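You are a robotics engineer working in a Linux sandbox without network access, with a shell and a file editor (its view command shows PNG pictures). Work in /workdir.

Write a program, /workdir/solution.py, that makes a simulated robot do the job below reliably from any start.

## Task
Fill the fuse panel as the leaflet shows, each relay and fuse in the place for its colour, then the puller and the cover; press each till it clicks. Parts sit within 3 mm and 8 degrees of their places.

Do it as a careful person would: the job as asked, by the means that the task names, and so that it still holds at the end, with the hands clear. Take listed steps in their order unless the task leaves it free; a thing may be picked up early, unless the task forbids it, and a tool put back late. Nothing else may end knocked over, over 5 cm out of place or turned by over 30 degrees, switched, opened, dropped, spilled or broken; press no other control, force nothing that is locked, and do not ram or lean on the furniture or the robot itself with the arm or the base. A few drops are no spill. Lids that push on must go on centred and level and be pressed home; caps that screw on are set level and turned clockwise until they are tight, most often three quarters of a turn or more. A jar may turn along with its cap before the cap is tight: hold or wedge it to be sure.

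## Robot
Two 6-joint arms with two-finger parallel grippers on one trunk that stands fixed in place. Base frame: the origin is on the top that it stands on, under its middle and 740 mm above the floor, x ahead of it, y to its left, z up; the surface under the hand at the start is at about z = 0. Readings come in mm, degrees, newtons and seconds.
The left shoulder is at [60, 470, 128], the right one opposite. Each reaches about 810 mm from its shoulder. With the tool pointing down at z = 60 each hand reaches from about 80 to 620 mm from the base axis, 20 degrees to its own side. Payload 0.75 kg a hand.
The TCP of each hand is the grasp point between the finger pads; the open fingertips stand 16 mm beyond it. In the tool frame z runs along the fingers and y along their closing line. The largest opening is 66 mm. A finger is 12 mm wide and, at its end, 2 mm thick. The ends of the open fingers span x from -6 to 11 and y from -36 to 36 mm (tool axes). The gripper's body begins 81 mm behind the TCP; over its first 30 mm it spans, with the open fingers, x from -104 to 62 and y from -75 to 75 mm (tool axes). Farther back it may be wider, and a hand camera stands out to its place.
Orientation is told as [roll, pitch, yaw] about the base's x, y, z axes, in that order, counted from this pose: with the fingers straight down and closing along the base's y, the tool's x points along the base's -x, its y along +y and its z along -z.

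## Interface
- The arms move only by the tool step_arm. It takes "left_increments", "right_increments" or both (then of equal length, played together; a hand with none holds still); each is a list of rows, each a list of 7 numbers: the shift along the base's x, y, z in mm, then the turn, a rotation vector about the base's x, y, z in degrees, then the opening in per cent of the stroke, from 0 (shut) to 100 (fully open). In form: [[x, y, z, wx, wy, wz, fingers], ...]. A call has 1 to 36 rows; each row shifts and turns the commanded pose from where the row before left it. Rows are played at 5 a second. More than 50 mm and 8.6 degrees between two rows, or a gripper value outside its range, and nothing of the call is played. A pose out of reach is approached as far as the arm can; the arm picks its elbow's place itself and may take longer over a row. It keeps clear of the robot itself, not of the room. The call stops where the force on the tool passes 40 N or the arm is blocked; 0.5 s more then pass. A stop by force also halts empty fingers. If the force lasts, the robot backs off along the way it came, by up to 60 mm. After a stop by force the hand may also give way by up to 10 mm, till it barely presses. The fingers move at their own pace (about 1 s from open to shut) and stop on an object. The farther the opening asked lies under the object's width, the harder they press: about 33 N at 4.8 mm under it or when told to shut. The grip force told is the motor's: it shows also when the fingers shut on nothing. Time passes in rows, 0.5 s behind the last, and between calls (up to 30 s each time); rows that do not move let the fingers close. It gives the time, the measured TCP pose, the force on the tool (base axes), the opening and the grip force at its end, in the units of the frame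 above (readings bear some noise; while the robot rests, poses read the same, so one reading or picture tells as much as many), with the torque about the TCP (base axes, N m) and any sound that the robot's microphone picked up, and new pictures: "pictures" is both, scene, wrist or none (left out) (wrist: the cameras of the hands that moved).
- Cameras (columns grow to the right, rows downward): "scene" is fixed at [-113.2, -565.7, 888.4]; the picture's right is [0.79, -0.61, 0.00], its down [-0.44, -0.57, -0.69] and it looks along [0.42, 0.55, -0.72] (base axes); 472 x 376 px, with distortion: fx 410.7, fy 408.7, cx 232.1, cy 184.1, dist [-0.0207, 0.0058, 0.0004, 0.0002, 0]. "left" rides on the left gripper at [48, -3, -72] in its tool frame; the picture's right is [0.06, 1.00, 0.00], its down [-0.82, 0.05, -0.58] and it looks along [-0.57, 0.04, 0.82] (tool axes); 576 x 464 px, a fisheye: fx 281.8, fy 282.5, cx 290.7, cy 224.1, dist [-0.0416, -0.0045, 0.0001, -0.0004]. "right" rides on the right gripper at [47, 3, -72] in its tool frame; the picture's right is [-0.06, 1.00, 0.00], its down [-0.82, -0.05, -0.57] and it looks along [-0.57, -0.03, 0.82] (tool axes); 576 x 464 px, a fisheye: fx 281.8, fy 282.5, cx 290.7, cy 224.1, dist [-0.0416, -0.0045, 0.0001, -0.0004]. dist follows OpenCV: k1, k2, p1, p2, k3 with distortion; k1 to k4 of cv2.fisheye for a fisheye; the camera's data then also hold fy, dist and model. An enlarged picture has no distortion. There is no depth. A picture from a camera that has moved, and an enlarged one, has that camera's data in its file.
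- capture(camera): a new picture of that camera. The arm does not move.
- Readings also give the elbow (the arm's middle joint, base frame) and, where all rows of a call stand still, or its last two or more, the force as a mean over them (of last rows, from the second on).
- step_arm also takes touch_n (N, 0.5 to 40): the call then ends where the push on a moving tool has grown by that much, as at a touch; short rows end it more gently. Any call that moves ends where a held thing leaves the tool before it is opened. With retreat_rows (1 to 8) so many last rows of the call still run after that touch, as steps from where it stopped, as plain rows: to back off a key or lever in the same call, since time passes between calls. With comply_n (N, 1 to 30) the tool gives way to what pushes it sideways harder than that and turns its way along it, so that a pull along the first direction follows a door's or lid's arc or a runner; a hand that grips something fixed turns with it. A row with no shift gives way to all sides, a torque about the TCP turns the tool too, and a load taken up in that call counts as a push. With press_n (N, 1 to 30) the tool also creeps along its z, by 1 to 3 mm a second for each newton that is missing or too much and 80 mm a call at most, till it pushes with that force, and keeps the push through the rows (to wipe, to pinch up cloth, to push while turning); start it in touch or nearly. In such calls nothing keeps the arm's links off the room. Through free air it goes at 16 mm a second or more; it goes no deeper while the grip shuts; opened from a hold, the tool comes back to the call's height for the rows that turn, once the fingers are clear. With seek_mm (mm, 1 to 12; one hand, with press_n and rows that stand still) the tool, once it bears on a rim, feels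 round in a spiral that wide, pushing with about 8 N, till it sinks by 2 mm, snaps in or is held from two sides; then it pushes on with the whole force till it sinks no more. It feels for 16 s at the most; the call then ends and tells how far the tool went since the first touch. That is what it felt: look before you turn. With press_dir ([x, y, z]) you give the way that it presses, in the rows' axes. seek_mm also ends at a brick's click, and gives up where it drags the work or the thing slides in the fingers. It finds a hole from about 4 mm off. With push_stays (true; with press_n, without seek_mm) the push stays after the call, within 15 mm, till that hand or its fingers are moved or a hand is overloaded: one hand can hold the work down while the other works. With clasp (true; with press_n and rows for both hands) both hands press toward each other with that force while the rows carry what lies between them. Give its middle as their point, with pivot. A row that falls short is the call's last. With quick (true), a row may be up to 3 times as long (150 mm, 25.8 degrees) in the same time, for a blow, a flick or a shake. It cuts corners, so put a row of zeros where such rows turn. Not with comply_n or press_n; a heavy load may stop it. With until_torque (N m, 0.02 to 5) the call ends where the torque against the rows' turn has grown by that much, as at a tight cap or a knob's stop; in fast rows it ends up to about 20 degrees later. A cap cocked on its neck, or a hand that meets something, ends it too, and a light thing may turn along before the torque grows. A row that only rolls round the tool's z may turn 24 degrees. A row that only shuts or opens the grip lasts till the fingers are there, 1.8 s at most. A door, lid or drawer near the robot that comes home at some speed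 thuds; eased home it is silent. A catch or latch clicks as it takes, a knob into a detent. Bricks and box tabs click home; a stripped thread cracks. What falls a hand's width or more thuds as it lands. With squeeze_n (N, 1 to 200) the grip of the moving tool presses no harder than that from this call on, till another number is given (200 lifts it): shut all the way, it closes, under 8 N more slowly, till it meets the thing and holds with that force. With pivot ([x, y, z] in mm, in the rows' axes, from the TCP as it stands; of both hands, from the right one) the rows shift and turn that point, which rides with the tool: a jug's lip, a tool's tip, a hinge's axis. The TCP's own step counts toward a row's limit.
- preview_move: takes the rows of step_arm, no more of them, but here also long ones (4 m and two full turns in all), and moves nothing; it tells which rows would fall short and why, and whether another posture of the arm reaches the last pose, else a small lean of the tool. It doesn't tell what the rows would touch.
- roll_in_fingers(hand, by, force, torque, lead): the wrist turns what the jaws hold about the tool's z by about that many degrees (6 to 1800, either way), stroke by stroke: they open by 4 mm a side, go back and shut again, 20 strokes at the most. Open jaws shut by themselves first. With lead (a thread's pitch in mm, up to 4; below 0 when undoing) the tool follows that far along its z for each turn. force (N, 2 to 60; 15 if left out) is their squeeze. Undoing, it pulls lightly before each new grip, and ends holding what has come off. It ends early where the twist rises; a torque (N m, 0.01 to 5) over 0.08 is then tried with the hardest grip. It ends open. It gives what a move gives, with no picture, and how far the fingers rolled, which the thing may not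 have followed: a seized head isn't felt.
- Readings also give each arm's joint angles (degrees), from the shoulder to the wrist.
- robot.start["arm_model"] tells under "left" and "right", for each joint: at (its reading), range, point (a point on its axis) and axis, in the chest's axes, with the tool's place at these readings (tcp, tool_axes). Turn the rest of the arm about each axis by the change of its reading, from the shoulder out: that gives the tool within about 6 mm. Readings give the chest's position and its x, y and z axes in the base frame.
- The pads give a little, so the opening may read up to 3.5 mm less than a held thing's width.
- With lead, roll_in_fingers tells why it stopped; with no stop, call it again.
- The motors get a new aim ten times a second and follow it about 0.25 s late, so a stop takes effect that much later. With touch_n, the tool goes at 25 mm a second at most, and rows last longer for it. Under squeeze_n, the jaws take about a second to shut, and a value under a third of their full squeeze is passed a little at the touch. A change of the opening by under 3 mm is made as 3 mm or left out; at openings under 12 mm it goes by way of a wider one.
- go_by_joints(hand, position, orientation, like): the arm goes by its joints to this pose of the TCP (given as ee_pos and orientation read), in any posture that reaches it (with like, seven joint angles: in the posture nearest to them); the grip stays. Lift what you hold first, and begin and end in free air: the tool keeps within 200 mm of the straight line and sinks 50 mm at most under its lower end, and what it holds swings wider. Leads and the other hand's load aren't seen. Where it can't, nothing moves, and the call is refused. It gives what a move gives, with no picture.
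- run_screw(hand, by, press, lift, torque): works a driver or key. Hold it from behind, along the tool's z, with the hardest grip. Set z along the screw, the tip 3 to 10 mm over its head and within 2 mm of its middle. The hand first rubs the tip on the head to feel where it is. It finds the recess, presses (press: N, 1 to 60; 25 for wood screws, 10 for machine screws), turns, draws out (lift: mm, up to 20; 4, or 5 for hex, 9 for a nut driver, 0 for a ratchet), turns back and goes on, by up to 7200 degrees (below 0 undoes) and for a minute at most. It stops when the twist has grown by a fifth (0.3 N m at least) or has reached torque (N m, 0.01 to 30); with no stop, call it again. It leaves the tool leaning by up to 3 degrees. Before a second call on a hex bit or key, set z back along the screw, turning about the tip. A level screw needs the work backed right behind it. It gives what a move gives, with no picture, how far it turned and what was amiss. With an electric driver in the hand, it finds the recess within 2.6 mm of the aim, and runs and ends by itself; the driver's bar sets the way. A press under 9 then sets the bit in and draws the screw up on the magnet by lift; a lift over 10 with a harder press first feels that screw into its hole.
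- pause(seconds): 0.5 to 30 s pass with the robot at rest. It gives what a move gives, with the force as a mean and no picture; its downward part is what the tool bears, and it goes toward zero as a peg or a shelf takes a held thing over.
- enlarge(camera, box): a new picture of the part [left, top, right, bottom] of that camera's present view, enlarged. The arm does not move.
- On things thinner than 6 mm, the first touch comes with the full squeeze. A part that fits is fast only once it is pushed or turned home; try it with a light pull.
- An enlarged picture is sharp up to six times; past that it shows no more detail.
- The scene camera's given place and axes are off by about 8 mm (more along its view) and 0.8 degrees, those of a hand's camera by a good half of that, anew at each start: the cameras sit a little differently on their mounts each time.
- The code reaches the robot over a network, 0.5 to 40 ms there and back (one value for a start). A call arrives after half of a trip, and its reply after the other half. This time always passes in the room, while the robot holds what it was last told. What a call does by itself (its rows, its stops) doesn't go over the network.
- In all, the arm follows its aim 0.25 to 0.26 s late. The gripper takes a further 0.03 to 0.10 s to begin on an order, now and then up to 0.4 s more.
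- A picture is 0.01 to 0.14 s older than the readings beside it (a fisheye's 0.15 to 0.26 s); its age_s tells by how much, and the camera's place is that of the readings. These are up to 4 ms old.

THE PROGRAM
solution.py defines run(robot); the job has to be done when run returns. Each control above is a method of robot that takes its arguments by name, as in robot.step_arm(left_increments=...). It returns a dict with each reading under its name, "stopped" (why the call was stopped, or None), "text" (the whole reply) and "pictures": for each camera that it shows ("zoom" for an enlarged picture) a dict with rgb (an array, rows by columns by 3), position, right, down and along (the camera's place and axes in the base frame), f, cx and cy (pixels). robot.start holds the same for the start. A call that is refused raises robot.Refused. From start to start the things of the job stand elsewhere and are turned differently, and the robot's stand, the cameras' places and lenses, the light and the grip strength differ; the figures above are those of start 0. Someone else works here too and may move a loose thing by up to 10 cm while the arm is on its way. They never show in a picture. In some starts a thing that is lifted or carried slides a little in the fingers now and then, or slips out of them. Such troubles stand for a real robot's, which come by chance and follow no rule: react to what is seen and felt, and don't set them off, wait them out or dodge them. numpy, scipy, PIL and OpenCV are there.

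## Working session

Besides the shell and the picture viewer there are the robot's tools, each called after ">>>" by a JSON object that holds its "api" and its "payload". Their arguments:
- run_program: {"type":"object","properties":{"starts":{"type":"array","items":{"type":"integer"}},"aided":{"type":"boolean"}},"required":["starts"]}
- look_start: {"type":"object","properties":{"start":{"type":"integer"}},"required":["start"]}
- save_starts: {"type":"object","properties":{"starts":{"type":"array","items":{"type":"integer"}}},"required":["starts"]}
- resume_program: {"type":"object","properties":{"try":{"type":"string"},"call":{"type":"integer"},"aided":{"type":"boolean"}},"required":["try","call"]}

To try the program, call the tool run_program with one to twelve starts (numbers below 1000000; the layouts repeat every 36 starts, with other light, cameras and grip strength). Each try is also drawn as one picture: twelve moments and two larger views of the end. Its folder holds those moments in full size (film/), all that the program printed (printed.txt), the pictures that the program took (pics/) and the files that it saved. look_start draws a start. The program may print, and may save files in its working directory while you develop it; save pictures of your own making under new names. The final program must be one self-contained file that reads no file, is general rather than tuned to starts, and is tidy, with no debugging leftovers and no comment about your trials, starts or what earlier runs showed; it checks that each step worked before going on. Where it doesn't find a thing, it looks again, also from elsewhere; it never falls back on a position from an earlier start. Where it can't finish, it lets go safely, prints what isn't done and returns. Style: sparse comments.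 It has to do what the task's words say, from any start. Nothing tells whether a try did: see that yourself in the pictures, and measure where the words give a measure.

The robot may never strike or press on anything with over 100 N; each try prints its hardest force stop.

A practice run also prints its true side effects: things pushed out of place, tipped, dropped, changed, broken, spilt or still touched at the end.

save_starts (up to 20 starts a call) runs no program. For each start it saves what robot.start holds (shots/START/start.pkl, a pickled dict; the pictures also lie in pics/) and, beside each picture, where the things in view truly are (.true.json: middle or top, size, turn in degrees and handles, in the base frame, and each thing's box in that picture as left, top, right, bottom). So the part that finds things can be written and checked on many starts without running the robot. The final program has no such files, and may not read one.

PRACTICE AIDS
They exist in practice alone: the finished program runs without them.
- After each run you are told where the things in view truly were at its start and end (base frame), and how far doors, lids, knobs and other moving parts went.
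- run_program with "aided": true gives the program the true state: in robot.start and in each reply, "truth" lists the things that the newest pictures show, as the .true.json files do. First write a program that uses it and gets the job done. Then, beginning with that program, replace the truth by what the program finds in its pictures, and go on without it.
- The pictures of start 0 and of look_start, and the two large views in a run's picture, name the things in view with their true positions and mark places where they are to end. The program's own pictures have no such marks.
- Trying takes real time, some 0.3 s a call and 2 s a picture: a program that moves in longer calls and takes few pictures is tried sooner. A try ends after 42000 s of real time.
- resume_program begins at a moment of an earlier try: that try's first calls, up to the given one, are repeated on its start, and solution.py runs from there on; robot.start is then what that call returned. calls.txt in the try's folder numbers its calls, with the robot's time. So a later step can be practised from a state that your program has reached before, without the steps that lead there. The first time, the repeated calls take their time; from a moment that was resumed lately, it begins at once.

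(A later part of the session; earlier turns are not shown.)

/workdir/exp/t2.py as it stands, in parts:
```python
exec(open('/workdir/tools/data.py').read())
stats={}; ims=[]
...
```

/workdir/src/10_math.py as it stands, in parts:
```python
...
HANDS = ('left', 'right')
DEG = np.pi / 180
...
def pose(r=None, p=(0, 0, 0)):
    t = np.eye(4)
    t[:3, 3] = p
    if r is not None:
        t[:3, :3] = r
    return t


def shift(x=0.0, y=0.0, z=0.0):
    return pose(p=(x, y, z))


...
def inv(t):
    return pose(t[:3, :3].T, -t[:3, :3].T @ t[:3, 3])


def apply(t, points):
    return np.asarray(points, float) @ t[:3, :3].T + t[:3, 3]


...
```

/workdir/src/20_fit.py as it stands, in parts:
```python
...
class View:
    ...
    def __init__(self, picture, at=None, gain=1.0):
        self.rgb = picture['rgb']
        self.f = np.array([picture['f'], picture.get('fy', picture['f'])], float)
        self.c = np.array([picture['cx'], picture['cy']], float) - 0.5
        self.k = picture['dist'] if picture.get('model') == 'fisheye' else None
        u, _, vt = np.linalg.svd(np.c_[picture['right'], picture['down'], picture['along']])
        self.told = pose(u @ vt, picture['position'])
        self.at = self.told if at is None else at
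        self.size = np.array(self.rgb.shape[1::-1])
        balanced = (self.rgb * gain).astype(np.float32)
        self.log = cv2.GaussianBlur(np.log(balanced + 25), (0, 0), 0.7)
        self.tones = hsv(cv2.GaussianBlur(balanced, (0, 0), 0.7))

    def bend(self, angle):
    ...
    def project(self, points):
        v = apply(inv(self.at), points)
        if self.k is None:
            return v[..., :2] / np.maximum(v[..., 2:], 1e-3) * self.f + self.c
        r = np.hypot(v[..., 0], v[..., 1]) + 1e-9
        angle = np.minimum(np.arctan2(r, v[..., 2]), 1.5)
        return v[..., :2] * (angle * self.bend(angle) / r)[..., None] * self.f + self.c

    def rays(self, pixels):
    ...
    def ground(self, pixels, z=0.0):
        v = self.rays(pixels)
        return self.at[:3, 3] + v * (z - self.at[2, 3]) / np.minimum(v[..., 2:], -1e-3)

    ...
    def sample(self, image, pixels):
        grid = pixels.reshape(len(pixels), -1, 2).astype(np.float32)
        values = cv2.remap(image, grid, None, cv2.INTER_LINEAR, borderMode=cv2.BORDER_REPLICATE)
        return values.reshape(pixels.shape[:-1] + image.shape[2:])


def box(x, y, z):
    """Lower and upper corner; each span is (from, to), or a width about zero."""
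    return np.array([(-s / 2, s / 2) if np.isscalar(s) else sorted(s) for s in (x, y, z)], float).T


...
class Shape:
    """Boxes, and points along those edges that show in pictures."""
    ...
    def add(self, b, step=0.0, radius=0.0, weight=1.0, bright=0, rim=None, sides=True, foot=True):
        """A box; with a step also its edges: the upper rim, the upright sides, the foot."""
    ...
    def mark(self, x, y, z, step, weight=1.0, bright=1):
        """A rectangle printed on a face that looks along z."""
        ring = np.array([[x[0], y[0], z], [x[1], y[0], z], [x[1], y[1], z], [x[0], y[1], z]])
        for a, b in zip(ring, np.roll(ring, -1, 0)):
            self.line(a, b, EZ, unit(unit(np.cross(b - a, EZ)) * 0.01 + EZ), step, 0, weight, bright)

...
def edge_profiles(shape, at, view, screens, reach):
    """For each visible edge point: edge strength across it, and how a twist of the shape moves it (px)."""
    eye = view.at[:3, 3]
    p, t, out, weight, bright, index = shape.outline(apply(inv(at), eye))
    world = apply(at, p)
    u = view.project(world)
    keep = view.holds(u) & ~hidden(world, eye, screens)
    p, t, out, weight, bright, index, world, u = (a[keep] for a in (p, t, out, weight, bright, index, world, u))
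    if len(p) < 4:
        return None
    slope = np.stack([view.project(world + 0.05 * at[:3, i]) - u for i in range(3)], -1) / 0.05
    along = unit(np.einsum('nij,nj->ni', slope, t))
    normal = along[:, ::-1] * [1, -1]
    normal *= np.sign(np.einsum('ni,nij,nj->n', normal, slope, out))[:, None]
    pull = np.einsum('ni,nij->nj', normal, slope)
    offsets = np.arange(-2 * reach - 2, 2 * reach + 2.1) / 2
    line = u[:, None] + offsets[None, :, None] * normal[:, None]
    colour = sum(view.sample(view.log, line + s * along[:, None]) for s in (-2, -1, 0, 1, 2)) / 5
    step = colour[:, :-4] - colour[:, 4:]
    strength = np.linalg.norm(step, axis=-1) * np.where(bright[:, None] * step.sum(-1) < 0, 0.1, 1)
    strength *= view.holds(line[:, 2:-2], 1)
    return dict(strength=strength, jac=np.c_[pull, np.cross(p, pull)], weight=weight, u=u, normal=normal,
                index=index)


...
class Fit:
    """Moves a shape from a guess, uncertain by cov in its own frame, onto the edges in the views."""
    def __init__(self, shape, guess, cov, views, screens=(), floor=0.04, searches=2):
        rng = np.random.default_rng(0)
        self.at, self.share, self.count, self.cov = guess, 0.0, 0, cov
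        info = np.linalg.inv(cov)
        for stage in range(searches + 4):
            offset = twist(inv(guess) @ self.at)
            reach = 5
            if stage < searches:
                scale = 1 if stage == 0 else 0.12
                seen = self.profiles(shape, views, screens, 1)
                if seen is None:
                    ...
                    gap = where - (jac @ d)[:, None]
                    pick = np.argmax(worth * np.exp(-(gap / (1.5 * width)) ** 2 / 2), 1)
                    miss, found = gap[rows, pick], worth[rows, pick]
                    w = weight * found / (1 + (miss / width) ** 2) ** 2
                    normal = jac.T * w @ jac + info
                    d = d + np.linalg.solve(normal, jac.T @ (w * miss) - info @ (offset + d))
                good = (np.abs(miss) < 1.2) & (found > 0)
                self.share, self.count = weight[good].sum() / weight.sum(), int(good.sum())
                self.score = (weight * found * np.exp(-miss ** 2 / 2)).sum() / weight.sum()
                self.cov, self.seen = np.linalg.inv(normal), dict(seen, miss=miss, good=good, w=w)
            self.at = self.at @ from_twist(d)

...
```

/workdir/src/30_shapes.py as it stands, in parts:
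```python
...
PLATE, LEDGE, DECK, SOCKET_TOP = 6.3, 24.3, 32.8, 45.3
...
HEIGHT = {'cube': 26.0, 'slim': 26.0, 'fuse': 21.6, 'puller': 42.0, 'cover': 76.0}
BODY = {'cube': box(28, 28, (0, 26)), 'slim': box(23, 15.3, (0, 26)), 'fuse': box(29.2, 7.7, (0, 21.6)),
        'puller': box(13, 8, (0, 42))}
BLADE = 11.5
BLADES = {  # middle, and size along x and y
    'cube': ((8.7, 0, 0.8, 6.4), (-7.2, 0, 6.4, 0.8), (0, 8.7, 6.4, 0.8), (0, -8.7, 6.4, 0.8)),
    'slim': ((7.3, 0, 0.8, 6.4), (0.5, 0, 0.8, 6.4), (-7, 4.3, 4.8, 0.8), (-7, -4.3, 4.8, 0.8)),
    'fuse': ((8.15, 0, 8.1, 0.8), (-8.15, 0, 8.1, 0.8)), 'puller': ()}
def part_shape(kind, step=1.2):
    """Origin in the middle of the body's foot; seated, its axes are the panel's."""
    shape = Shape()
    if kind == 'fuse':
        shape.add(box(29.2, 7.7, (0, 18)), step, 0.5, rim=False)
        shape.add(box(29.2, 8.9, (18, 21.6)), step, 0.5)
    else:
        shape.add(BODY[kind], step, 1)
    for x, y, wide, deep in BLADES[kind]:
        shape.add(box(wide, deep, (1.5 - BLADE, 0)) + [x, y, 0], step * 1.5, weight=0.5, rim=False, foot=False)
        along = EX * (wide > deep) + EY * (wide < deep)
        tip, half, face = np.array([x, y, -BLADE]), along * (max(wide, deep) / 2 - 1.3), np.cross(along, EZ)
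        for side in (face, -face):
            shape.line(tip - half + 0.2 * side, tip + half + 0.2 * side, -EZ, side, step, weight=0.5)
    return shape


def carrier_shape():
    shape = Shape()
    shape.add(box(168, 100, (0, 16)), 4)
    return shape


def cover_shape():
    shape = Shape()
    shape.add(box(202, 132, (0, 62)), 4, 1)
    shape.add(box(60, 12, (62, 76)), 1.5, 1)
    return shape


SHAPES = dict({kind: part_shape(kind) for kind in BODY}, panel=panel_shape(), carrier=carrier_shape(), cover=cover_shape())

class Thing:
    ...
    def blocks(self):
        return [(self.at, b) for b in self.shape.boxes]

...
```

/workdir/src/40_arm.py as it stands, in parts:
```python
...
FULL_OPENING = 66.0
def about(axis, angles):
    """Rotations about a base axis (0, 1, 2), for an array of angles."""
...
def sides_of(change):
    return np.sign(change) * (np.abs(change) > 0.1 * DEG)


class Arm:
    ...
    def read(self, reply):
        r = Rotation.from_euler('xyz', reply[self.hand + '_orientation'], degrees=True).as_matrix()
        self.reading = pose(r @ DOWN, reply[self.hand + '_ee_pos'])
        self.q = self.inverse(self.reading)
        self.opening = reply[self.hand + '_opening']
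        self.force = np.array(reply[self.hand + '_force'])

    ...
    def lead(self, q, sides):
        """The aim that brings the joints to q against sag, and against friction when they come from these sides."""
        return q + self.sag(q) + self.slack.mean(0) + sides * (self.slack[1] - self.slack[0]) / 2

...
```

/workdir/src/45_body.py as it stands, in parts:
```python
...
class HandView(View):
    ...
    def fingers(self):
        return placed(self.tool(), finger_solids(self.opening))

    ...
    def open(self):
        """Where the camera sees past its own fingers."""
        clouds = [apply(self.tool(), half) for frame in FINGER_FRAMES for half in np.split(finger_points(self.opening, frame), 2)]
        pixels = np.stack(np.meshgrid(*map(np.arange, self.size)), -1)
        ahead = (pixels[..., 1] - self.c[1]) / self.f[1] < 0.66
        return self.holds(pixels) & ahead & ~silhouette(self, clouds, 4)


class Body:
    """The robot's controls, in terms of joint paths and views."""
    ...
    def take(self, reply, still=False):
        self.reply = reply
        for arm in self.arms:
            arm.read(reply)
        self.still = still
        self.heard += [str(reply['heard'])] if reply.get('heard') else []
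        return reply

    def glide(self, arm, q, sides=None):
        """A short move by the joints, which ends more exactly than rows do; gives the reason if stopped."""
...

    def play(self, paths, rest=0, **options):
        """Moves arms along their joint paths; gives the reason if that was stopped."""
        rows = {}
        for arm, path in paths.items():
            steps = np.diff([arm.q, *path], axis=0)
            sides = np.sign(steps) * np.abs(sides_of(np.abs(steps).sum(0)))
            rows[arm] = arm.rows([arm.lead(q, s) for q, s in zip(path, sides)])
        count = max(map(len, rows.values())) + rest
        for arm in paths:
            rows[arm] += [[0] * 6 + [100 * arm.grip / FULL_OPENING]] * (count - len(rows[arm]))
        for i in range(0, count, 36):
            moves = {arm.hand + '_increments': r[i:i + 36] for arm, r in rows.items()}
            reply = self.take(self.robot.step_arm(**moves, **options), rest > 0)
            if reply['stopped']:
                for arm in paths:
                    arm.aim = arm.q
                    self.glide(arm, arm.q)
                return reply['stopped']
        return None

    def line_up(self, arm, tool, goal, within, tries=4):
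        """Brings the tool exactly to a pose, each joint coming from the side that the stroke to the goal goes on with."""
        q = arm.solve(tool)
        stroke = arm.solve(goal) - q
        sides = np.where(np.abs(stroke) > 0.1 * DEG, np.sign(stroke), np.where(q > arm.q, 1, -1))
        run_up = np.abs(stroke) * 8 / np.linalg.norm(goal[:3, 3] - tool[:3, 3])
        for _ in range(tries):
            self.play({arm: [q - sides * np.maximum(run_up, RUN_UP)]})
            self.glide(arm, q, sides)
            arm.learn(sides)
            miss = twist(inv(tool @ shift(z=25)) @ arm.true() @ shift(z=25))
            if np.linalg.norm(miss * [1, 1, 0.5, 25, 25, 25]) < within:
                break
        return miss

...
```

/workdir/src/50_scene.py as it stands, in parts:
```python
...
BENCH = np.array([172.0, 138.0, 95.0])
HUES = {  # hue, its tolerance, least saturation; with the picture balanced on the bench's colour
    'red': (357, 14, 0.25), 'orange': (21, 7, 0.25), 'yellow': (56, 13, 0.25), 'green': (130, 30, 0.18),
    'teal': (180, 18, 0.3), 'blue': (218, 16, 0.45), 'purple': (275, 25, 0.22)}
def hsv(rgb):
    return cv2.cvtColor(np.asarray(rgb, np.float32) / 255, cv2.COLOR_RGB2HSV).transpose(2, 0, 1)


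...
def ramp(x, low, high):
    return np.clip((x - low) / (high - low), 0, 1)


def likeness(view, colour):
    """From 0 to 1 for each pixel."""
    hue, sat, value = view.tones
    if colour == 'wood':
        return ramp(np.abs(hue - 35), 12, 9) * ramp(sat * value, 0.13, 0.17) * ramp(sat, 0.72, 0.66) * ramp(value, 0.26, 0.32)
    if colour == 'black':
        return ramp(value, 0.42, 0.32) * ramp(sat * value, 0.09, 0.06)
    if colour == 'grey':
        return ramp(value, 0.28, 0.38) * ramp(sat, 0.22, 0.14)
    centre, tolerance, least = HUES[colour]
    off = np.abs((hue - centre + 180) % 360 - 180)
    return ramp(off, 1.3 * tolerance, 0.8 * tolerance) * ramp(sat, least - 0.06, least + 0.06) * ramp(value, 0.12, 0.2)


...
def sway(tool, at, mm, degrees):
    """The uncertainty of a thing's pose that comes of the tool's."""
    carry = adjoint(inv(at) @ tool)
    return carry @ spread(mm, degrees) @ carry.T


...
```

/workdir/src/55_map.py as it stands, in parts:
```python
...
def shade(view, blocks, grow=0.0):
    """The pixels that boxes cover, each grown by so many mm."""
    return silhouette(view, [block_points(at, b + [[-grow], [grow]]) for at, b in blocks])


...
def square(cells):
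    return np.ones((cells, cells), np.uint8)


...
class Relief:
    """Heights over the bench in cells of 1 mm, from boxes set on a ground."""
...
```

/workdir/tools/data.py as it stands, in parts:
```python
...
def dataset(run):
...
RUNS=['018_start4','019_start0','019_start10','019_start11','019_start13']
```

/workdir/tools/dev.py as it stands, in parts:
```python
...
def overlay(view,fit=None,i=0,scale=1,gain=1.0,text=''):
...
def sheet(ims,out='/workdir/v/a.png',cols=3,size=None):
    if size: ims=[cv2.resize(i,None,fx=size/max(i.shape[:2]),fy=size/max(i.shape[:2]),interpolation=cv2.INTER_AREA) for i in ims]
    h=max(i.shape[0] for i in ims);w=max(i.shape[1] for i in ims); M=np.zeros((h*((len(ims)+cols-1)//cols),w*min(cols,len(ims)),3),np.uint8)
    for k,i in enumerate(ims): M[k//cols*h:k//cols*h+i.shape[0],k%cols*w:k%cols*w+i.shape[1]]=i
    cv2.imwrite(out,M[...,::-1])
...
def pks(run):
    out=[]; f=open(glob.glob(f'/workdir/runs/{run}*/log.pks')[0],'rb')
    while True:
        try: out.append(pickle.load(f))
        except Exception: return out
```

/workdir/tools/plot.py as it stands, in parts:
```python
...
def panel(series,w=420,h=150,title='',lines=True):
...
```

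View /workdir/v/a.png

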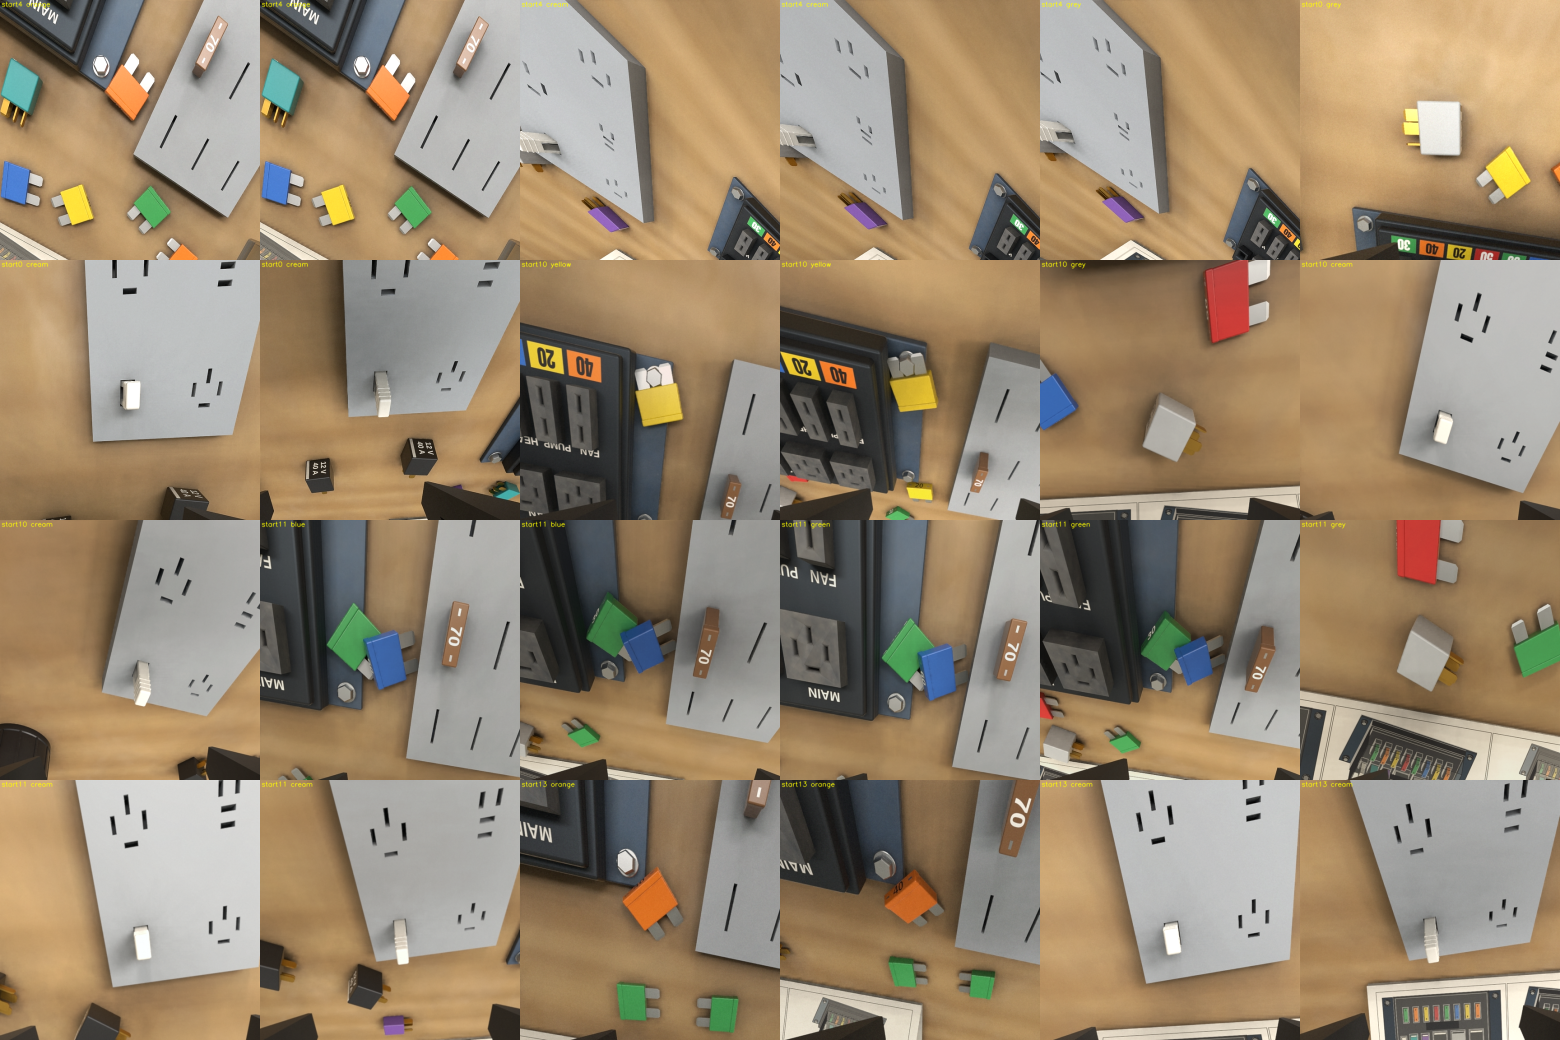

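```bash
cd /workdir; python3 - <<'E'
exec(open('/workdir/tools/dev.py').read())
L=pks('018_start4')
for e in L[1:]:
    r=e['reply']
    if e['name'] in('step_arm','go_by_joints') and (e['n']<12 or 30<e['n']<50):
        k=e['kw']; print(e['n'],e['name'],r['clock'],[(h[0],len(k[h+'_increments'])) for h in HANDS if h+'_increments' in k],r['left_ee_pos'],r['right_ee_pos'],[l[:150] for l in r['text'].split('\n') if not l.startswith(('left','right','chest','clock'))])
E
```

```text
1 go_by_joints 0.8 [] [348.1, 52.1, 224.2] [319.5, -270.3, 286.6] []
2 go_by_joints 1.6 [] [348.2, 52.1, 224.3] [319.5, -270.3, 286.6] []
3 step_arm 2.3 [('l', 1), ('r', 1)] [347.9, 52.5, 240.0] [319.5, -270.3, 286.7] []
4 step_arm 5.7 [('l', 21), ('r', 21)] [409.6, 428.1, 284.6] [371.0, -131.9, 290.9] []
7 step_arm 9.3 [('l', 15), ('r', 15)] [199.8, 269.1, 284.3] [173.0, -110.2, 294.7] []
10 step_arm 12.2 [('l', 11), ('r', 11)] [428.7, 258.3, 283.9] [263.6, -240.5, 295.6] []
31 step_arm 26.3 [('r', 20)] [471.1, 242.8, 288.1] [130.4, 75.5, 253.0] []
33 step_arm 30.9 [('l', 30)] [471.4, 243.1, 288.2] [130.2, 75.8, 253.4] []
34 step_arm 31.7 [('r', 29)] [471.5, 243.1, 288.2] [130.4, 76.3, 252.1] []
35 step_arm 32.5 [('l', 24)] [471.1, 242.5, 288.2] [130.2, 76.2, 251.5] []
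38 step_arm 33.4 [('l', 28)] [471.5, 242.0, 289.4] [130.2, 76.2, 251.0] []
41 step_arm 34.7 [('l', 36)] [475.0, 240.1, 286.6] [130.2, 76.5, 250.7] []
42 step_arm 36.1 [('l', 4)] [471.3, 245.7, 280.7] [130.1, 76.5, 250.6] []
45 step_arm 37.0 [('l', 24)] [472.4, 241.7, 288.5] [130.0, 76.5, 250.5] []
48 step_arm 38.0 [('l', 27)] [474.1, 240.7, 288.7] [130.0, 76.5, 250.4] []
```

```bash
cd /workdir; python3 - <<'E'
exec(open('/workdir/tools/dev.py').read())
L=pks('018_start4'); base=set(L[0]['reply'])
for n in (4,34):
    r=L[n]['reply']; print([l[:330] for l in r['text'].split('\n') if l.split(':')[0] not in base]); print({k:r[k] for k in set(r)-base}, r['stopped'])
for run in ('019_start0','019_start10','019_start11','019_start13','016_start11'):
    for e in pks(run)[1:]:
        x=[l[:200] for l in e['reply'].get('text','').split('\n') if l.split(':')[0] not in base and 'allow a turn' not in l and 'mean force' not in l and 'taken' not in l and l]
        if x and e['name'] not in('capture','enlarge'): print(run,e['n'],x)
E
```

```text
['right hand out of reach, approached as far as the arm can: row 14 (row 14: joint 5 at its end (1 is at the shoulder); short by 9.0 mm and 1.0 degrees)', "left joints allow a turn about the tool's z of: [190.0, -160.0]", "right joints allow a turn about the tool's z of: [130.0, -210.0]"]
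{'right hand out of reach, approached as far as the arm can': 'row 14 (row 14: joint 5 at its end (1 is at the shoulder); short by 9.0 mm and 1.0 degrees)', "left joints allow a turn about the tool's z of": [190.0, -160.0], "right joints allow a turn about the tool's z of": [130.0, -210.0]} None
['right hand out of reach, approached as far as the arm can: row 1 (row 1: the arm is stretched; short by 43.0 mm and 6.0 degrees)', "right joints allow a turn about the tool's z of: [150.0, -200.0]"]
{'right hand out of reach, approached as far as the arm can': 'row 1 (row 1: the arm is stretched; short by 43.0 mm and 6.0 degrees)', "right joints allow a turn about the tool's z of": [150.0, -200.0]} None
019_start0 4 ['right hand out of reach, approached as far as the arm can: row 17 (row 17: joint 5 at its end (1 is at the shoulder); short by 8.0 mm and 1.0 degrees)']
019_start0 13 ['left hand out of reach, approached as far as the arm can: row 13 (row 13: joint 5 at its end (1 is at the shoulder); short by 15.0 mm and 2.0 degrees)']
019_start10 13 ['left hand out of reach, approached as far as the arm can: row 12 (row 12: joint 5 at its end (1 is at the shoulder); short by 9.0 mm and 2.0 degrees)']
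019_start11 13 ['left hand out of reach, approached as far as the arm can: row 13 (row 13: joint 5 at its end (1 is at the shoulder); short by 14.0 mm and 3.0 degrees)']
019_start13 13 ['left hand out of reach, approached as far as the arm can: row 12 (row 12: joint 5 at its end (1 is at the shoulder); short by 9.0 mm and 2.0 degrees)']
016_start11 66 ['heard: snap']
```

```bash
cd /workdir
python3 - <<'E'
s=open('/workdir/src/45_body.py').read()
a=s.index("    def play("); b=s.index("    def line_up")
s=s[:a]+'''    def play(self, paths, rest=0, **options):
        """Moves arms along their joint paths; gives the reason if that was cut short."""
        aims = {}
        for arm, path in paths.items():
            steps = np.diff([arm.q, *path], axis=0)
            sides = np.sign(steps) * np.abs(sides_of(np.abs(steps).sum(0)))
            aims[arm] = [arm.lead(q, s) for q, s in zip(path, sides)]
        return self.send(aims, rest, **options)

    def send(self, aims, rest=0, **options):
        rows = {arm: arm.rows(aims[arm]) for arm in aims}
        count = max(map(len, rows.values())) + rest
        for arm in aims:
            rows[arm] += [[0] * 6 + [100 * arm.grip / FULL_OPENING]] * (count - len(rows[arm]))
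        for i in range(0, count, 36):
            moves = {arm.hand + '_increments': r[i:i + 36] for arm, r in rows.items()}
            reply = self.take(self.robot.step_arm(**moves, **options), rest > 0)
            reason = reply['stopped'] or next((key for key in reply if 'reach' in key), None)
            if not reason and i + 36 >= count and max(np.abs(arm.aim - arm.q).max() for arm in aims) > 12 * DEG:
                reason = 'did not get there'
            if reason:
                for arm in aims:
                    arm.aim = arm.q
                    self.glide(arm, arm.q)
                return reason
        return None

'''+s[b:]
open('/workdir/src/45_body.py','w').write(s)

s=open('/workdir/src/20_fit.py').read()
s=s.replace("self.at, self.share, self.count, self.cov = guess, 0.0, 0, cov","self.at, self.share, self.count, self.support, self.score, self.cov = guess, 0.0, 0, -np.inf, 0.0, cov")
s=s.replace("""                self.score = (weight * found * np.exp(-miss ** 2 / 2)).sum() / weight.sum()
""","""                self.score = (weight * found * np.exp(-miss ** 2 / 2)).sum() / weight.sum()
                self.support = (self.score - 0.2) * weight.sum()
""")
open('/workdir/src/20_fit.py','w').write(s)

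s=open('/workdir/src/50_scene.py').read()
s=s.replace("""    centre, tolerance, least = HUES[colour]
""","""    if colour == 'orange':
        return ramp(hue, 9, 13) * ramp(hue - 14 * ramp(sat, 0.6, 1), 30, 27) * ramp(sat, 0.25, 0.35) * ramp(value, 0.2, 0.3)
    centre, tolerance, least = HUES[colour]
""").replace("'red': (357, 14, 0.25), 'orange': (21, 7, 0.25), 'yellow': (56, 13, 0.25),","'red': (357, 13, 0.25), 'yellow': (56, 13, 0.25),")
open('/workdir/src/50_scene.py','w').write(s)
E
cat >> src/60_find.py <<'E'


KINDS = {'black': 'cube', 'grey': 'cube', 'purple': 'slim', 'teal': 'slim',
         'orange': 'fuse', 'yellow': 'fuse', 'blue': 'fuse', 'green': 'fuse', 'red': 'fuse'}
LATTICE = np.array(list(itertools.product(np.linspace(-0.5, 0.5, 4), repeat=3)))
QUARTER_TURNS = Rotation.create_group('O').as_matrix().round()


def size_of(kind):
    return BODY[kind][1] - BODY[kind][0]


def colour_evidence(view, colour, panel, large, seated):
    """For each pixel: 1 where it shows a loose part of this colour, below 0 where none can be, 0 where that is unknown."""
    like, fixed = likeness(view, colour), shade(view, [b for thing in (panel, *large) for b in thing.blocks()], 1.5)
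    doubt = ~view.open | shade(view, [b for thing in seated for b in thing.blocks()], 1.5)
    if colour == 'black':
        doubt |= shade(view, [b for thing in (panel, *large) if thing.kind != 'carrier' for b in thing.blocks()], 1.5)
    elif colour == 'grey':
        doubt |= fixed
    else:
        doubt |= shade(view, [(panel.at, box((-62, -44), 180, (DECK - 1, DECK + 1)))], 1) & (like > 0.3)
    others = sum(likeness(view, c) for c in HUES if c != colour) > 0.5
    return np.where(doubt, 0, like - (1 - like) * np.select([others, fixed], [0.15, 0.7], 1)).astype(np.float32)


def spots(view, evidence, kind, least=0.3):
    """Patches in the evidence that are about as large as such a part: mask, place on the bench, area in parts."""
    width, thick, height = size_of(kind)
    per_mm = view.f[0] / (view.at[2, 3] - thick)
    mask = cv2.morphologyEx((evidence > 0.1).astype(np.uint8), cv2.MORPH_CLOSE, square(int(1.5 * per_mm) + 1))
    mask = cv2.morphologyEx(mask, cv2.MORPH_OPEN, square(int((10 if kind == 'cube' else 3) * per_mm) + 1))
    count, labels, stats, centres = cv2.connectedComponentsWithStats(mask)
    found = []
    for k in np.flatnonzero(stats[:, 4] > 20)[1:]:
        place = view.ground(centres[k], 0.7 * thick)
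        patch = view.rays(centres[k] + [[0, 0], [1, 0], [0, 1]]) * np.linalg.norm(place - view.at[:3, 3])
        area = stats[k, 4] * np.linalg.norm(np.cross(*(patch[1:] - patch[0]))) / (width * height)
        if least < area < 3.2:
            found.append((labels == k, place, area))
    return found


def enclosed(view, sums, size, r, p):
    """The evidence within the outlines of boxes (rotations r, middles p), from its sums along the rows."""
    signs = np.array(list(itertools.product((-1, 1), repeat=3)))
    ends = view.project(signs * size / 2 @ r.swapaxes(1, 2) + p[:, None])
    eye = np.einsum('nji,nj->ni', r, view.at[:3, 3] - p)
    total, steps = np.zeros(len(r)), (np.arange(8)[:, None] + 0.5) / 8
    for k, (a, sign) in itertools.product(range(3), enumerate(signs)):
        if sign[k] < 0:
            i, j, b = (k + 1) % 3, (k + 2) % 3, a + (4 >> k)
            facing = (eye[:, i] * sign[i] > size[i] / 2) * 1 - (eye[:, j] * sign[j] > size[j] / 2)
            way = ends[:, b] - ends[:, a]
            col, row = np.moveaxis(np.clip(ends[:, a, None] + steps * way[:, None] + 0.5, 0, view.size - 1).astype(int), -1, 0)
            total -= sign[i] * sign[j] * facing * sums[row, col].mean(1) * way[:, 1]
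    return total


def box_poses(view, evidence, patch, size, terrain, level):
    """Poses of a box resting on the terrain whose outline fills the patch, the best first: (score, pose)."""
    rng = np.random.default_rng(0)
    near = cv2.dilate(patch.astype(np.uint8), square(9)) > 0
    sums = np.cumsum(np.where(near, evidence, np.minimum(evidence, 0)), 1)
    centre = np.mean(np.nonzero(patch), 1)[::-1]

    def gap(r, p):
        return terrain.gap(LATTICE * size @ r.swapaxes(1, 2) + p[:, None])

    def score(r, p):
        height = gap(r, p)
        return (enclosed(view, sums, size, r, p) / patch.sum() - 0.04 * np.maximum(-1.5 - height, 0)
                - 0.008 * np.maximum(height - 2, 0))

    if level:
        r = (about(2, np.arange(0, 180, 5) * DEG)[:, None] @ [np.eye(3), about(0, np.pi / 2), about(1, np.pi / 2)]).reshape(-1, 3, 3)
    else:
        r = Rotation.random(2500, 0).as_matrix()
    z = np.full(len(r), size.min() / 2)
    for _ in range(3):
        p = view.ground(np.tile(centre, (len(r), 1)), z[:, None])
        z = z - np.clip(gap(r, p), -8, 8)
    best = np.argsort(-score(r, p))[:8 if level else 40]
    r, p = r[best], p[best]
    for step in (1, 0.7, 0.5, 0.35, 0.25, 0.15, 0.1):
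        d = rng.standard_normal((len(r), 40, 6)) * step * np.r_[2.5, 2.5, 2, np.array([not level, not level, 0.6]) * 8 * DEG]
        d[:, 0] = 0
        rs = Rotation.from_rotvec(d[..., 3:].reshape(-1, 3)).as_matrix() @ np.repeat(r, 40, 0)
        ps = (p[:, None] + d[..., :3]).reshape(-1, 3)
        scores = score(rs, ps)
        best = scores.reshape(-1, 40).argmax(1) + 40 * np.arange(len(r))
        r, p, scores = rs[best], ps[best], scores[best]
    found = []
    for k in np.argsort(-scores):
        if all(np.abs(np.abs(r[k].T @ at[:3, :3]) * size - np.diag(size)).max() > 5 for _, at in found):
            found.append((scores[k], pose(r[k], p[k])))
    return found[:1 if level else 5]


def turned_alike(kind, at, within=3.5):
    """The poses in which a part's body takes up the same room as in this one."""
    size, middle = size_of(kind), shift(*BODY[kind].mean(0))
    turns = [r for r in QUARTER_TURNS if np.abs(np.abs(r) @ size - size).max() < within]
    return [at @ middle @ pose(r) @ inv(middle) for r in turns if kind in KEYED or r[0, 0] > 0]


def fit_part(view, evidence, patch, kind, terrain):
    """The part that a patch shows: a fit of its shape, and how well its outline fills the patch."""
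    size, middle, options = size_of(kind), shift(*BODY[kind].mean(0)), []
    for level in (True, False):
        for filled, at in box_poses(view, evidence, patch, size, terrain, level):
            cov = sway(at, at @ inv(middle), 1, 3) if not level else sway(shift(*at[:3, 3]), at @ inv(middle), [1, 1, 2], [1, 1, 3])
            fit = Fit(BARE[kind], at @ inv(middle), cov, [view], view.fingers(), floor=0.03, searches=0)
            options.append((filled + fit.score + 0.06 * level, filled, fit.at, level))
        if options[0][1] > 0.9 and fit.share > 0.85:
            break
    _, filled, at, level = max(options, key=lambda option: option[0])
    fits = [Fit(SHAPES[kind], guess, sway(shift(*guess[:3, 3]), guess, 1, [1, 1, 2] if level else 3), [view], view.fingers(),
                floor=0.03, searches=0) for guess in turned_alike(kind, at)]

    def merit(fit):
        sunk = -terrain.gap(apply(fit.at, [[0, 0, 2 - BLADE]]))
        return fit.support - 2 * max(sunk, 0) * (fit.at[2, 2] < 0.97 or fit.at[2, 3] < 10)

    fits.sort(key=merit, reverse=True)
    best = fits[0]
    best.lead = merit(best) - max(merit(fit) for fit in fits if fit.at[:3, 2] @ best.at[:3, 2] < 0.5)
    return best, filled
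E
python3 - <<'E'
s=open('/workdir/src/30_shapes.py').read()
s=s.replace("""    for x, y, wide, deep in BLADES[kind]:
""","""    if kind in KEYED:
        shape.mark(*KEYED[kind], HEIGHT[kind], step, bright=0)
    for x, y, wide, deep in BLADES[kind]:
""")
s=s.replace("""BLADE = 11.5
""","""KEYED = {'cube': ((-12.6, -9.4), (-13, 13)), 'slim': ((-10.2, -7.4), (-6.4, 6.4))}  # the stripe on a relay's top
BLADE = 11.5
""")
s=s.replace('''def carrier_shape():
    shape = Shape()
    shape.add(box(168, 100, (0, 16)), 4)
    return shape
''','''def plain_shape(b, step, radius):
    shape = Shape()
    shape.add(b, step, radius)
    return shape
''').replace("carrier=carrier_shape(), cover=cover_shape())","cover=cover_shape(),\n              carrier=plain_shape(box(168, 100, (0, 16)), 4, 0))\nBARE = {kind: plain_shape(b, 1.2, 0.5 if kind == 'fuse' else 1) for kind, b in BODY.items()}")
open('/workdir/src/30_shapes.py','w').write(s)
E
cat > exp/t3.py <<'E'
exec(open('/workdir/tools/data.py').read())
ims=[]; rows=[]
for run in (sys.argv[1:] or RUNS[1:]):
    J,data=dataset(run); large=J.carriers+[J.cover]
    terrain=Relief([(at,b+[[1.5,1.5,0],[-1.5,-1.5,0]]) for at,b in J.blocks()])
    for e in data:
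        if e['kind'] in('cover','puller'): continue
        z=e['zoom']; t=e['truth']; c=np.array(t['centre']); t0=time.time()
        ev=colour_evidence(z,e['colour'],J.panel,large,[]); S=[s for s in spots(z,ev,e['kind']) if np.linalg.norm((s[1]-c)[:2])<30]
        if not S: print(run,e['colour'],c,'NO SPOT'); ims.append(overlay(z,text='NO '+e['colour'])); continue
        patch,place,area=min(S,key=lambda s:np.linalg.norm(s[1]-c)); f,filled=fit_part(z,ev,patch,e['kind'],terrain)
        mid=apply(f.at,[0,0,(HEIGHT[e['kind']]-BLADE)/2]); d=mid-c; tilt=np.arccos(np.abs(f.at[2,:3]).max())/DEG
        rows.append((area,filled,f.share,f.lead,tilt,*d,time.time()-t0))
        if np.abs(d-[J.panel.at[0,3]-315,0,0]).max()>4.5 or f.share<.6 or filled<.8 or f.lead<6 or tilt>4:
            print(run[4:],e['colour'],c,'area %.2f fill %.2f share %.2f lead %.0f tilt %.0f'%rows[-1][:5],d,e['reg'])
            im=overlay(z,f,text='%s %s'%(run[4:],e['colour'])); u=z.project(mid).astype(int).clip(110,z.size-110); im=im[u[1]-110:u[1]+110,u[0]-110:u[0]+110].copy(); cv2.putText(im,'%s %s'%(run[9:],e['colour']),(3,14),0,.5,(255,255,0)); ims.append(im)
rows=np.array(rows); print(len(rows)); print(np.percentile(rows,[0,5,50,95,100],axis=0))
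if ims: sheet(ims[:24],cols=6,size=250)
E
python3 exp/t3.py
```

```text
start0 green [220. 449.   4.] area 0.98 fill 0.98 share 0.94 lead 22 tilt 0 [-3.1  -0.25 -6.67] False
start0 green [459. 345.   4.] area 0.98 fill 0.99 share 0.95 lead 16 tilt 0 [-2.7   0.74 -5.9 ] False
start0 red [232. 249.   4.] area 0.99 fill 0.99 share 0.92 lead 21 tilt 0 [-2.07 -1.75 -6.88] True
start0 orange [194. 184.   4.] area 1.10 fill 0.95 share 0.90 lead 10 tilt 0 [-1.82 -1.45 -5.46] True
start0 teal [444.  69.   8.] area 1.02 fill 1.02 share 0.85 lead 6 tilt 0 [-0.39 -0.05  0.47] True
start0 purple [447.  -7.   8.] area 0.89 fill 0.90 share 0.53 lead 4 tilt 33 [-8.35 -1.17 14.07] True
019_start0 black [358. -73.  14.] NO SPOT
019_start0 black [ 375. -182.   14.] NO SPOT
start10 yellow [270. 103.  12.] area 1.23 fill 0.86 share 0.87 lead 29 tilt 5 [ 3.53  0.71 -1.56] True
start10 red [405. -30.   4.] area 0.90 fill 1.02 share 0.71 lead 5 tilt 17 [5.63 0.65 1.68] True
start11 yellow [101. 270.   4.] area 0.94 fill 0.93 share 0.96 lead 42 tilt 2 [ 3.13  4.79 -2.94] False
019_start11 orange [195. 209.   4.] NO SPOT
start11 blue [343. 183.  10.] area 1.00 fill 0.97 share 0.76 lead 15 tilt 15 [ 4.41  1.33 -5.87] True
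start11 blue [343. 183.  10.] area 0.91 fill 0.98 share 0.93 lead 27 tilt 29 [3.31 2.22 0.23] True
start11 green [340. 161.  10.] area 1.00 fill 0.93 share 0.77 lead 16 tilt 10 [ 4.18  1.82 -0.15] True
start11 green [460. 105.   4.] area 0.86 fill 0.96 share 0.79 lead 9 tilt 10 [5.56 6.91 0.98] False
start11 orange [170.  47.   4.] area 0.94 fill 0.59 share 0.97 lead 26 tilt 1 [ 3.96  3.14 -0.6 ] True
start11 grey [479.  39.  14.] area 1.08 fill 0.87 share 0.98 lead 18 tilt 1 [5.22 4.53 2.09] False
start13 blue [174. 137.   4.] area 0.85 fill 0.78 share 1.00 lead 30 tilt 1 [ 1.51 -1.77 -2.32] True
start13 orange [390. 119.   6.] area 1.17 fill 0.97 share 0.88 lead 21 tilt 20 [ 0.41 -0.19 -0.08] False
start13 orange [390. 119.   6.] area 1.07 fill 0.97 share 0.94 lead 23 tilt 19 [ 0.96  0.63 -0.79] False
start13 green [457. 111.   4.] area 0.76 fill 0.92 share 1.00 lead 27 tilt 2 [-0.42 -5.19 -2.83] True
start13 purple [456. -21.   8.] area 1.09 fill 0.97 share 0.73 lead 8 tilt 9 [-0.93 -2.17  2.95] False
start13 yellow [210. -57.   4.] area 1.00 fill 0.98 share 0.91 lead 19 tilt 5 [-0.14 -0.73  0.93] True
start13 black [ 149. -139.   14.] area 0.74 fill 0.46 share 0.91 lead 10 tilt 1 [ 0.76  1.19 -6.38] True
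start13 teal [ 113. -203.    8.] area 0.97 fill 0.98 share 0.82 lead 9 tilt 5 [-1.4  -0.41 -4.  ] False
start13 grey [ 322. -350.   14.] area 0.94 fill 0.96 share 0.67 lead 5 tilt 21 [-0.79  2.68  0.64] True
81
[[ 0.74  0.46  0.53  4.35  0.11 -8.35 -5.19 -6.88  0.08]
 [ 0.86  0.86  0.76  8.28  0.18 -2.51 -2.21 -5.87  0.08]
 [ 1.    0.97  0.94 23.6   0.67  1.21  0.13 -1.37  0.2 ]
 [ 1.14  1.01  0.99 33.32 19.    5.22  3.7   1.68  0.39]
 [ 1.24  1.03  1.   42.3  33.31  5.65  6.91 14.07  0.46]]
```

View /workdir/v/a.png

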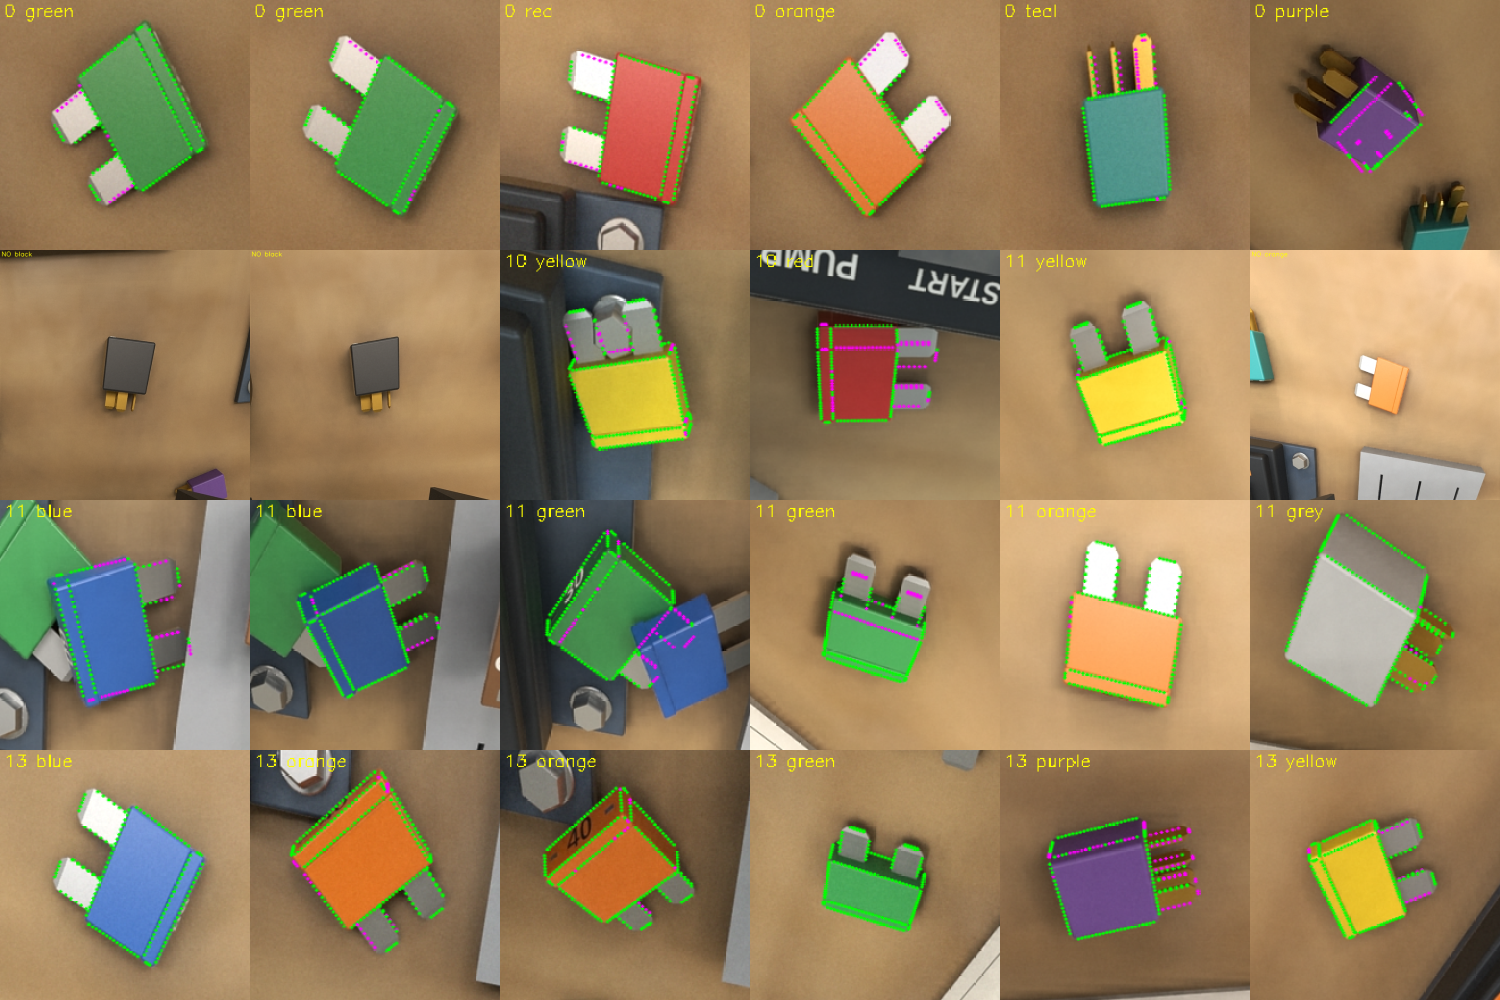

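```bash
cd /workdir; python3 - <<'E'
s=open('/workdir/src/20_fit.py').read()
s=s.replace("""        balanced = (self.rgb * gain).astype(np.float32)
        self.log = cv2.GaussianBlur(np.log(balanced + 25), (0, 0), 0.7)
        self.tones = hsv(cv2.GaussianBlur(balanced, (0, 0), 0.7))
""","""        self.smooth = cv2.GaussianBlur((self.rgb * gain).astype(np.float32), (0, 0), 0.7)

    @functools.cached_property
    def tones(self):
        \"\"\"Hue, saturation and value, with light and glare evened out by the look of the bench nearby.\"\"\"
        small = cv2.resize(self.smooth, None, fx=1 / 6, fy=1 / 6, interpolation=cv2.INTER_AREA)
        hue, sat, value = hsv(small)
        wood = ((hue > 24) & (hue < 55) & (sat > 0.2) & (sat < 0.62) & (value > 0.3))[..., None].astype(np.float32)
        sums = cv2.GaussianBlur(np.concatenate([small * wood, wood], -1), (0, 0), self.f[0] / 48)
        gain = (BENCH * (sums[..., 3:] + 0.02) / (sums[..., :3] + 0.02 * BENCH)).astype(np.float32)
        return hsv(self.smooth * cv2.resize(gain, tuple(self.size)))
""")
s=s.replace("""    colour = sum(view.sample(view.log, line + s * along[:, None]) for s in (-2, -1, 0, 1, 2)) / 5
    step = colour[:, :-4] - colour[:, 4:]
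""","""    colour = sum(view.sample(view.smooth, line + s * along[:, None]) for s in (-2, -1, 0, 1, 2)) / 5
    step = (colour[:, :-4] - colour[:, 4:]) / (cv2.blur(colour, (25, 1))[:, 2:-2] + 25)
""")
open('/workdir/src/20_fit.py','w').write(s)
s=open('/workdir/src/50_scene.py').read()
s=s.replace("return ramp(value, 0.42, 0.32) * ramp(sat * value, 0.09, 0.06)","return ramp(value, 0.52, 0.44) * ramp(sat * value, 0.11, 0.07)")
open('/workdir/src/50_scene.py','w').write(s)
E
cat > exp/t4.py <<'E'
exec(open('/workdir/tools/data.py').read())
for run in RUNS[1:]:
    J,data=dataset(run); large=J.carriers+[J.cover]; terrain=Relief([(at,b+[[1.5,1.5,0],[-1.5,-1.5,0]]) for at,b in J.blocks()]); out={}
    for e in data:
        if e['kind'] in('cover','puller') or e['truth']['centre'][2] not in(4,8,14): continue
        z=e['zoom']; c=np.array(e['truth']['centre']); ev=colour_evidence(z,e['colour'],J.panel,large,[]); S=[s for s in spots(z,ev,e['kind']) if np.linalg.norm((s[1]-c)[:2])<30]
        if not S: print('NO',run,e['colour']); continue
        f,filled=fit_part(z,ev,min(S,key=lambda s:np.linalg.norm(s[1]-c))[0],e['kind'],terrain)
        out.setdefault(z.arm.hand,[]).append('%s%s:%.0f'%(e['colour'][:3],'*'*e['reg'],apply(f.at,[0,0,7])[2]-c[2]))
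    for h in out: print(run,h,' '.join(out[h]))
E
python3 exp/t4.py
```

```text
019_start0 left gre:-7 gre:-3 gre:-6 gre:-2 red*:-5 red*:-2 ora*:-1 ora*:-1 yel:-2 yel:-1 ora*:-4 ora*:-1 blu:-2 blu:-1 yel*:-3 yel*:-2 gre*:-1 tea*:-0
019_start0 right pur*:15 bla:-1 bla:-2
019_start10 left ora*:-1 ora*:1 ora:-0 ora:0 yel:1 yel:-1 gre:1 gre*:-5 gre*:-3 gre*:-2 pur*:-1
019_start10 right red*:-3 red*:1 gre:0 bla*:-1 tea*:-2 blu:-3 blu*:-3 bla:-5
NO 019_start11 orange
019_start11 left yel*:0 yel:-3 ora*:1 tea*:-1 gre:-0 gre:-1 ora*:16 ora*:-0 gre:2 red:1 red*:1
019_start11 right yel*:-1 yel*:-2 pur:-3 bla:-1 bla:-1
019_start13 left ora:-2 ora:-2 red:-1 red:-2 gre:-2 gre:-1 blu*:12 blu*:1 gre:-2 gre*:-2 yel*:-2 yel*:-2
019_start13 right pur:2 yel*:-1 yel*:-1 bla*:-2 tea:-4 bla*:-2 gre*:-0
```

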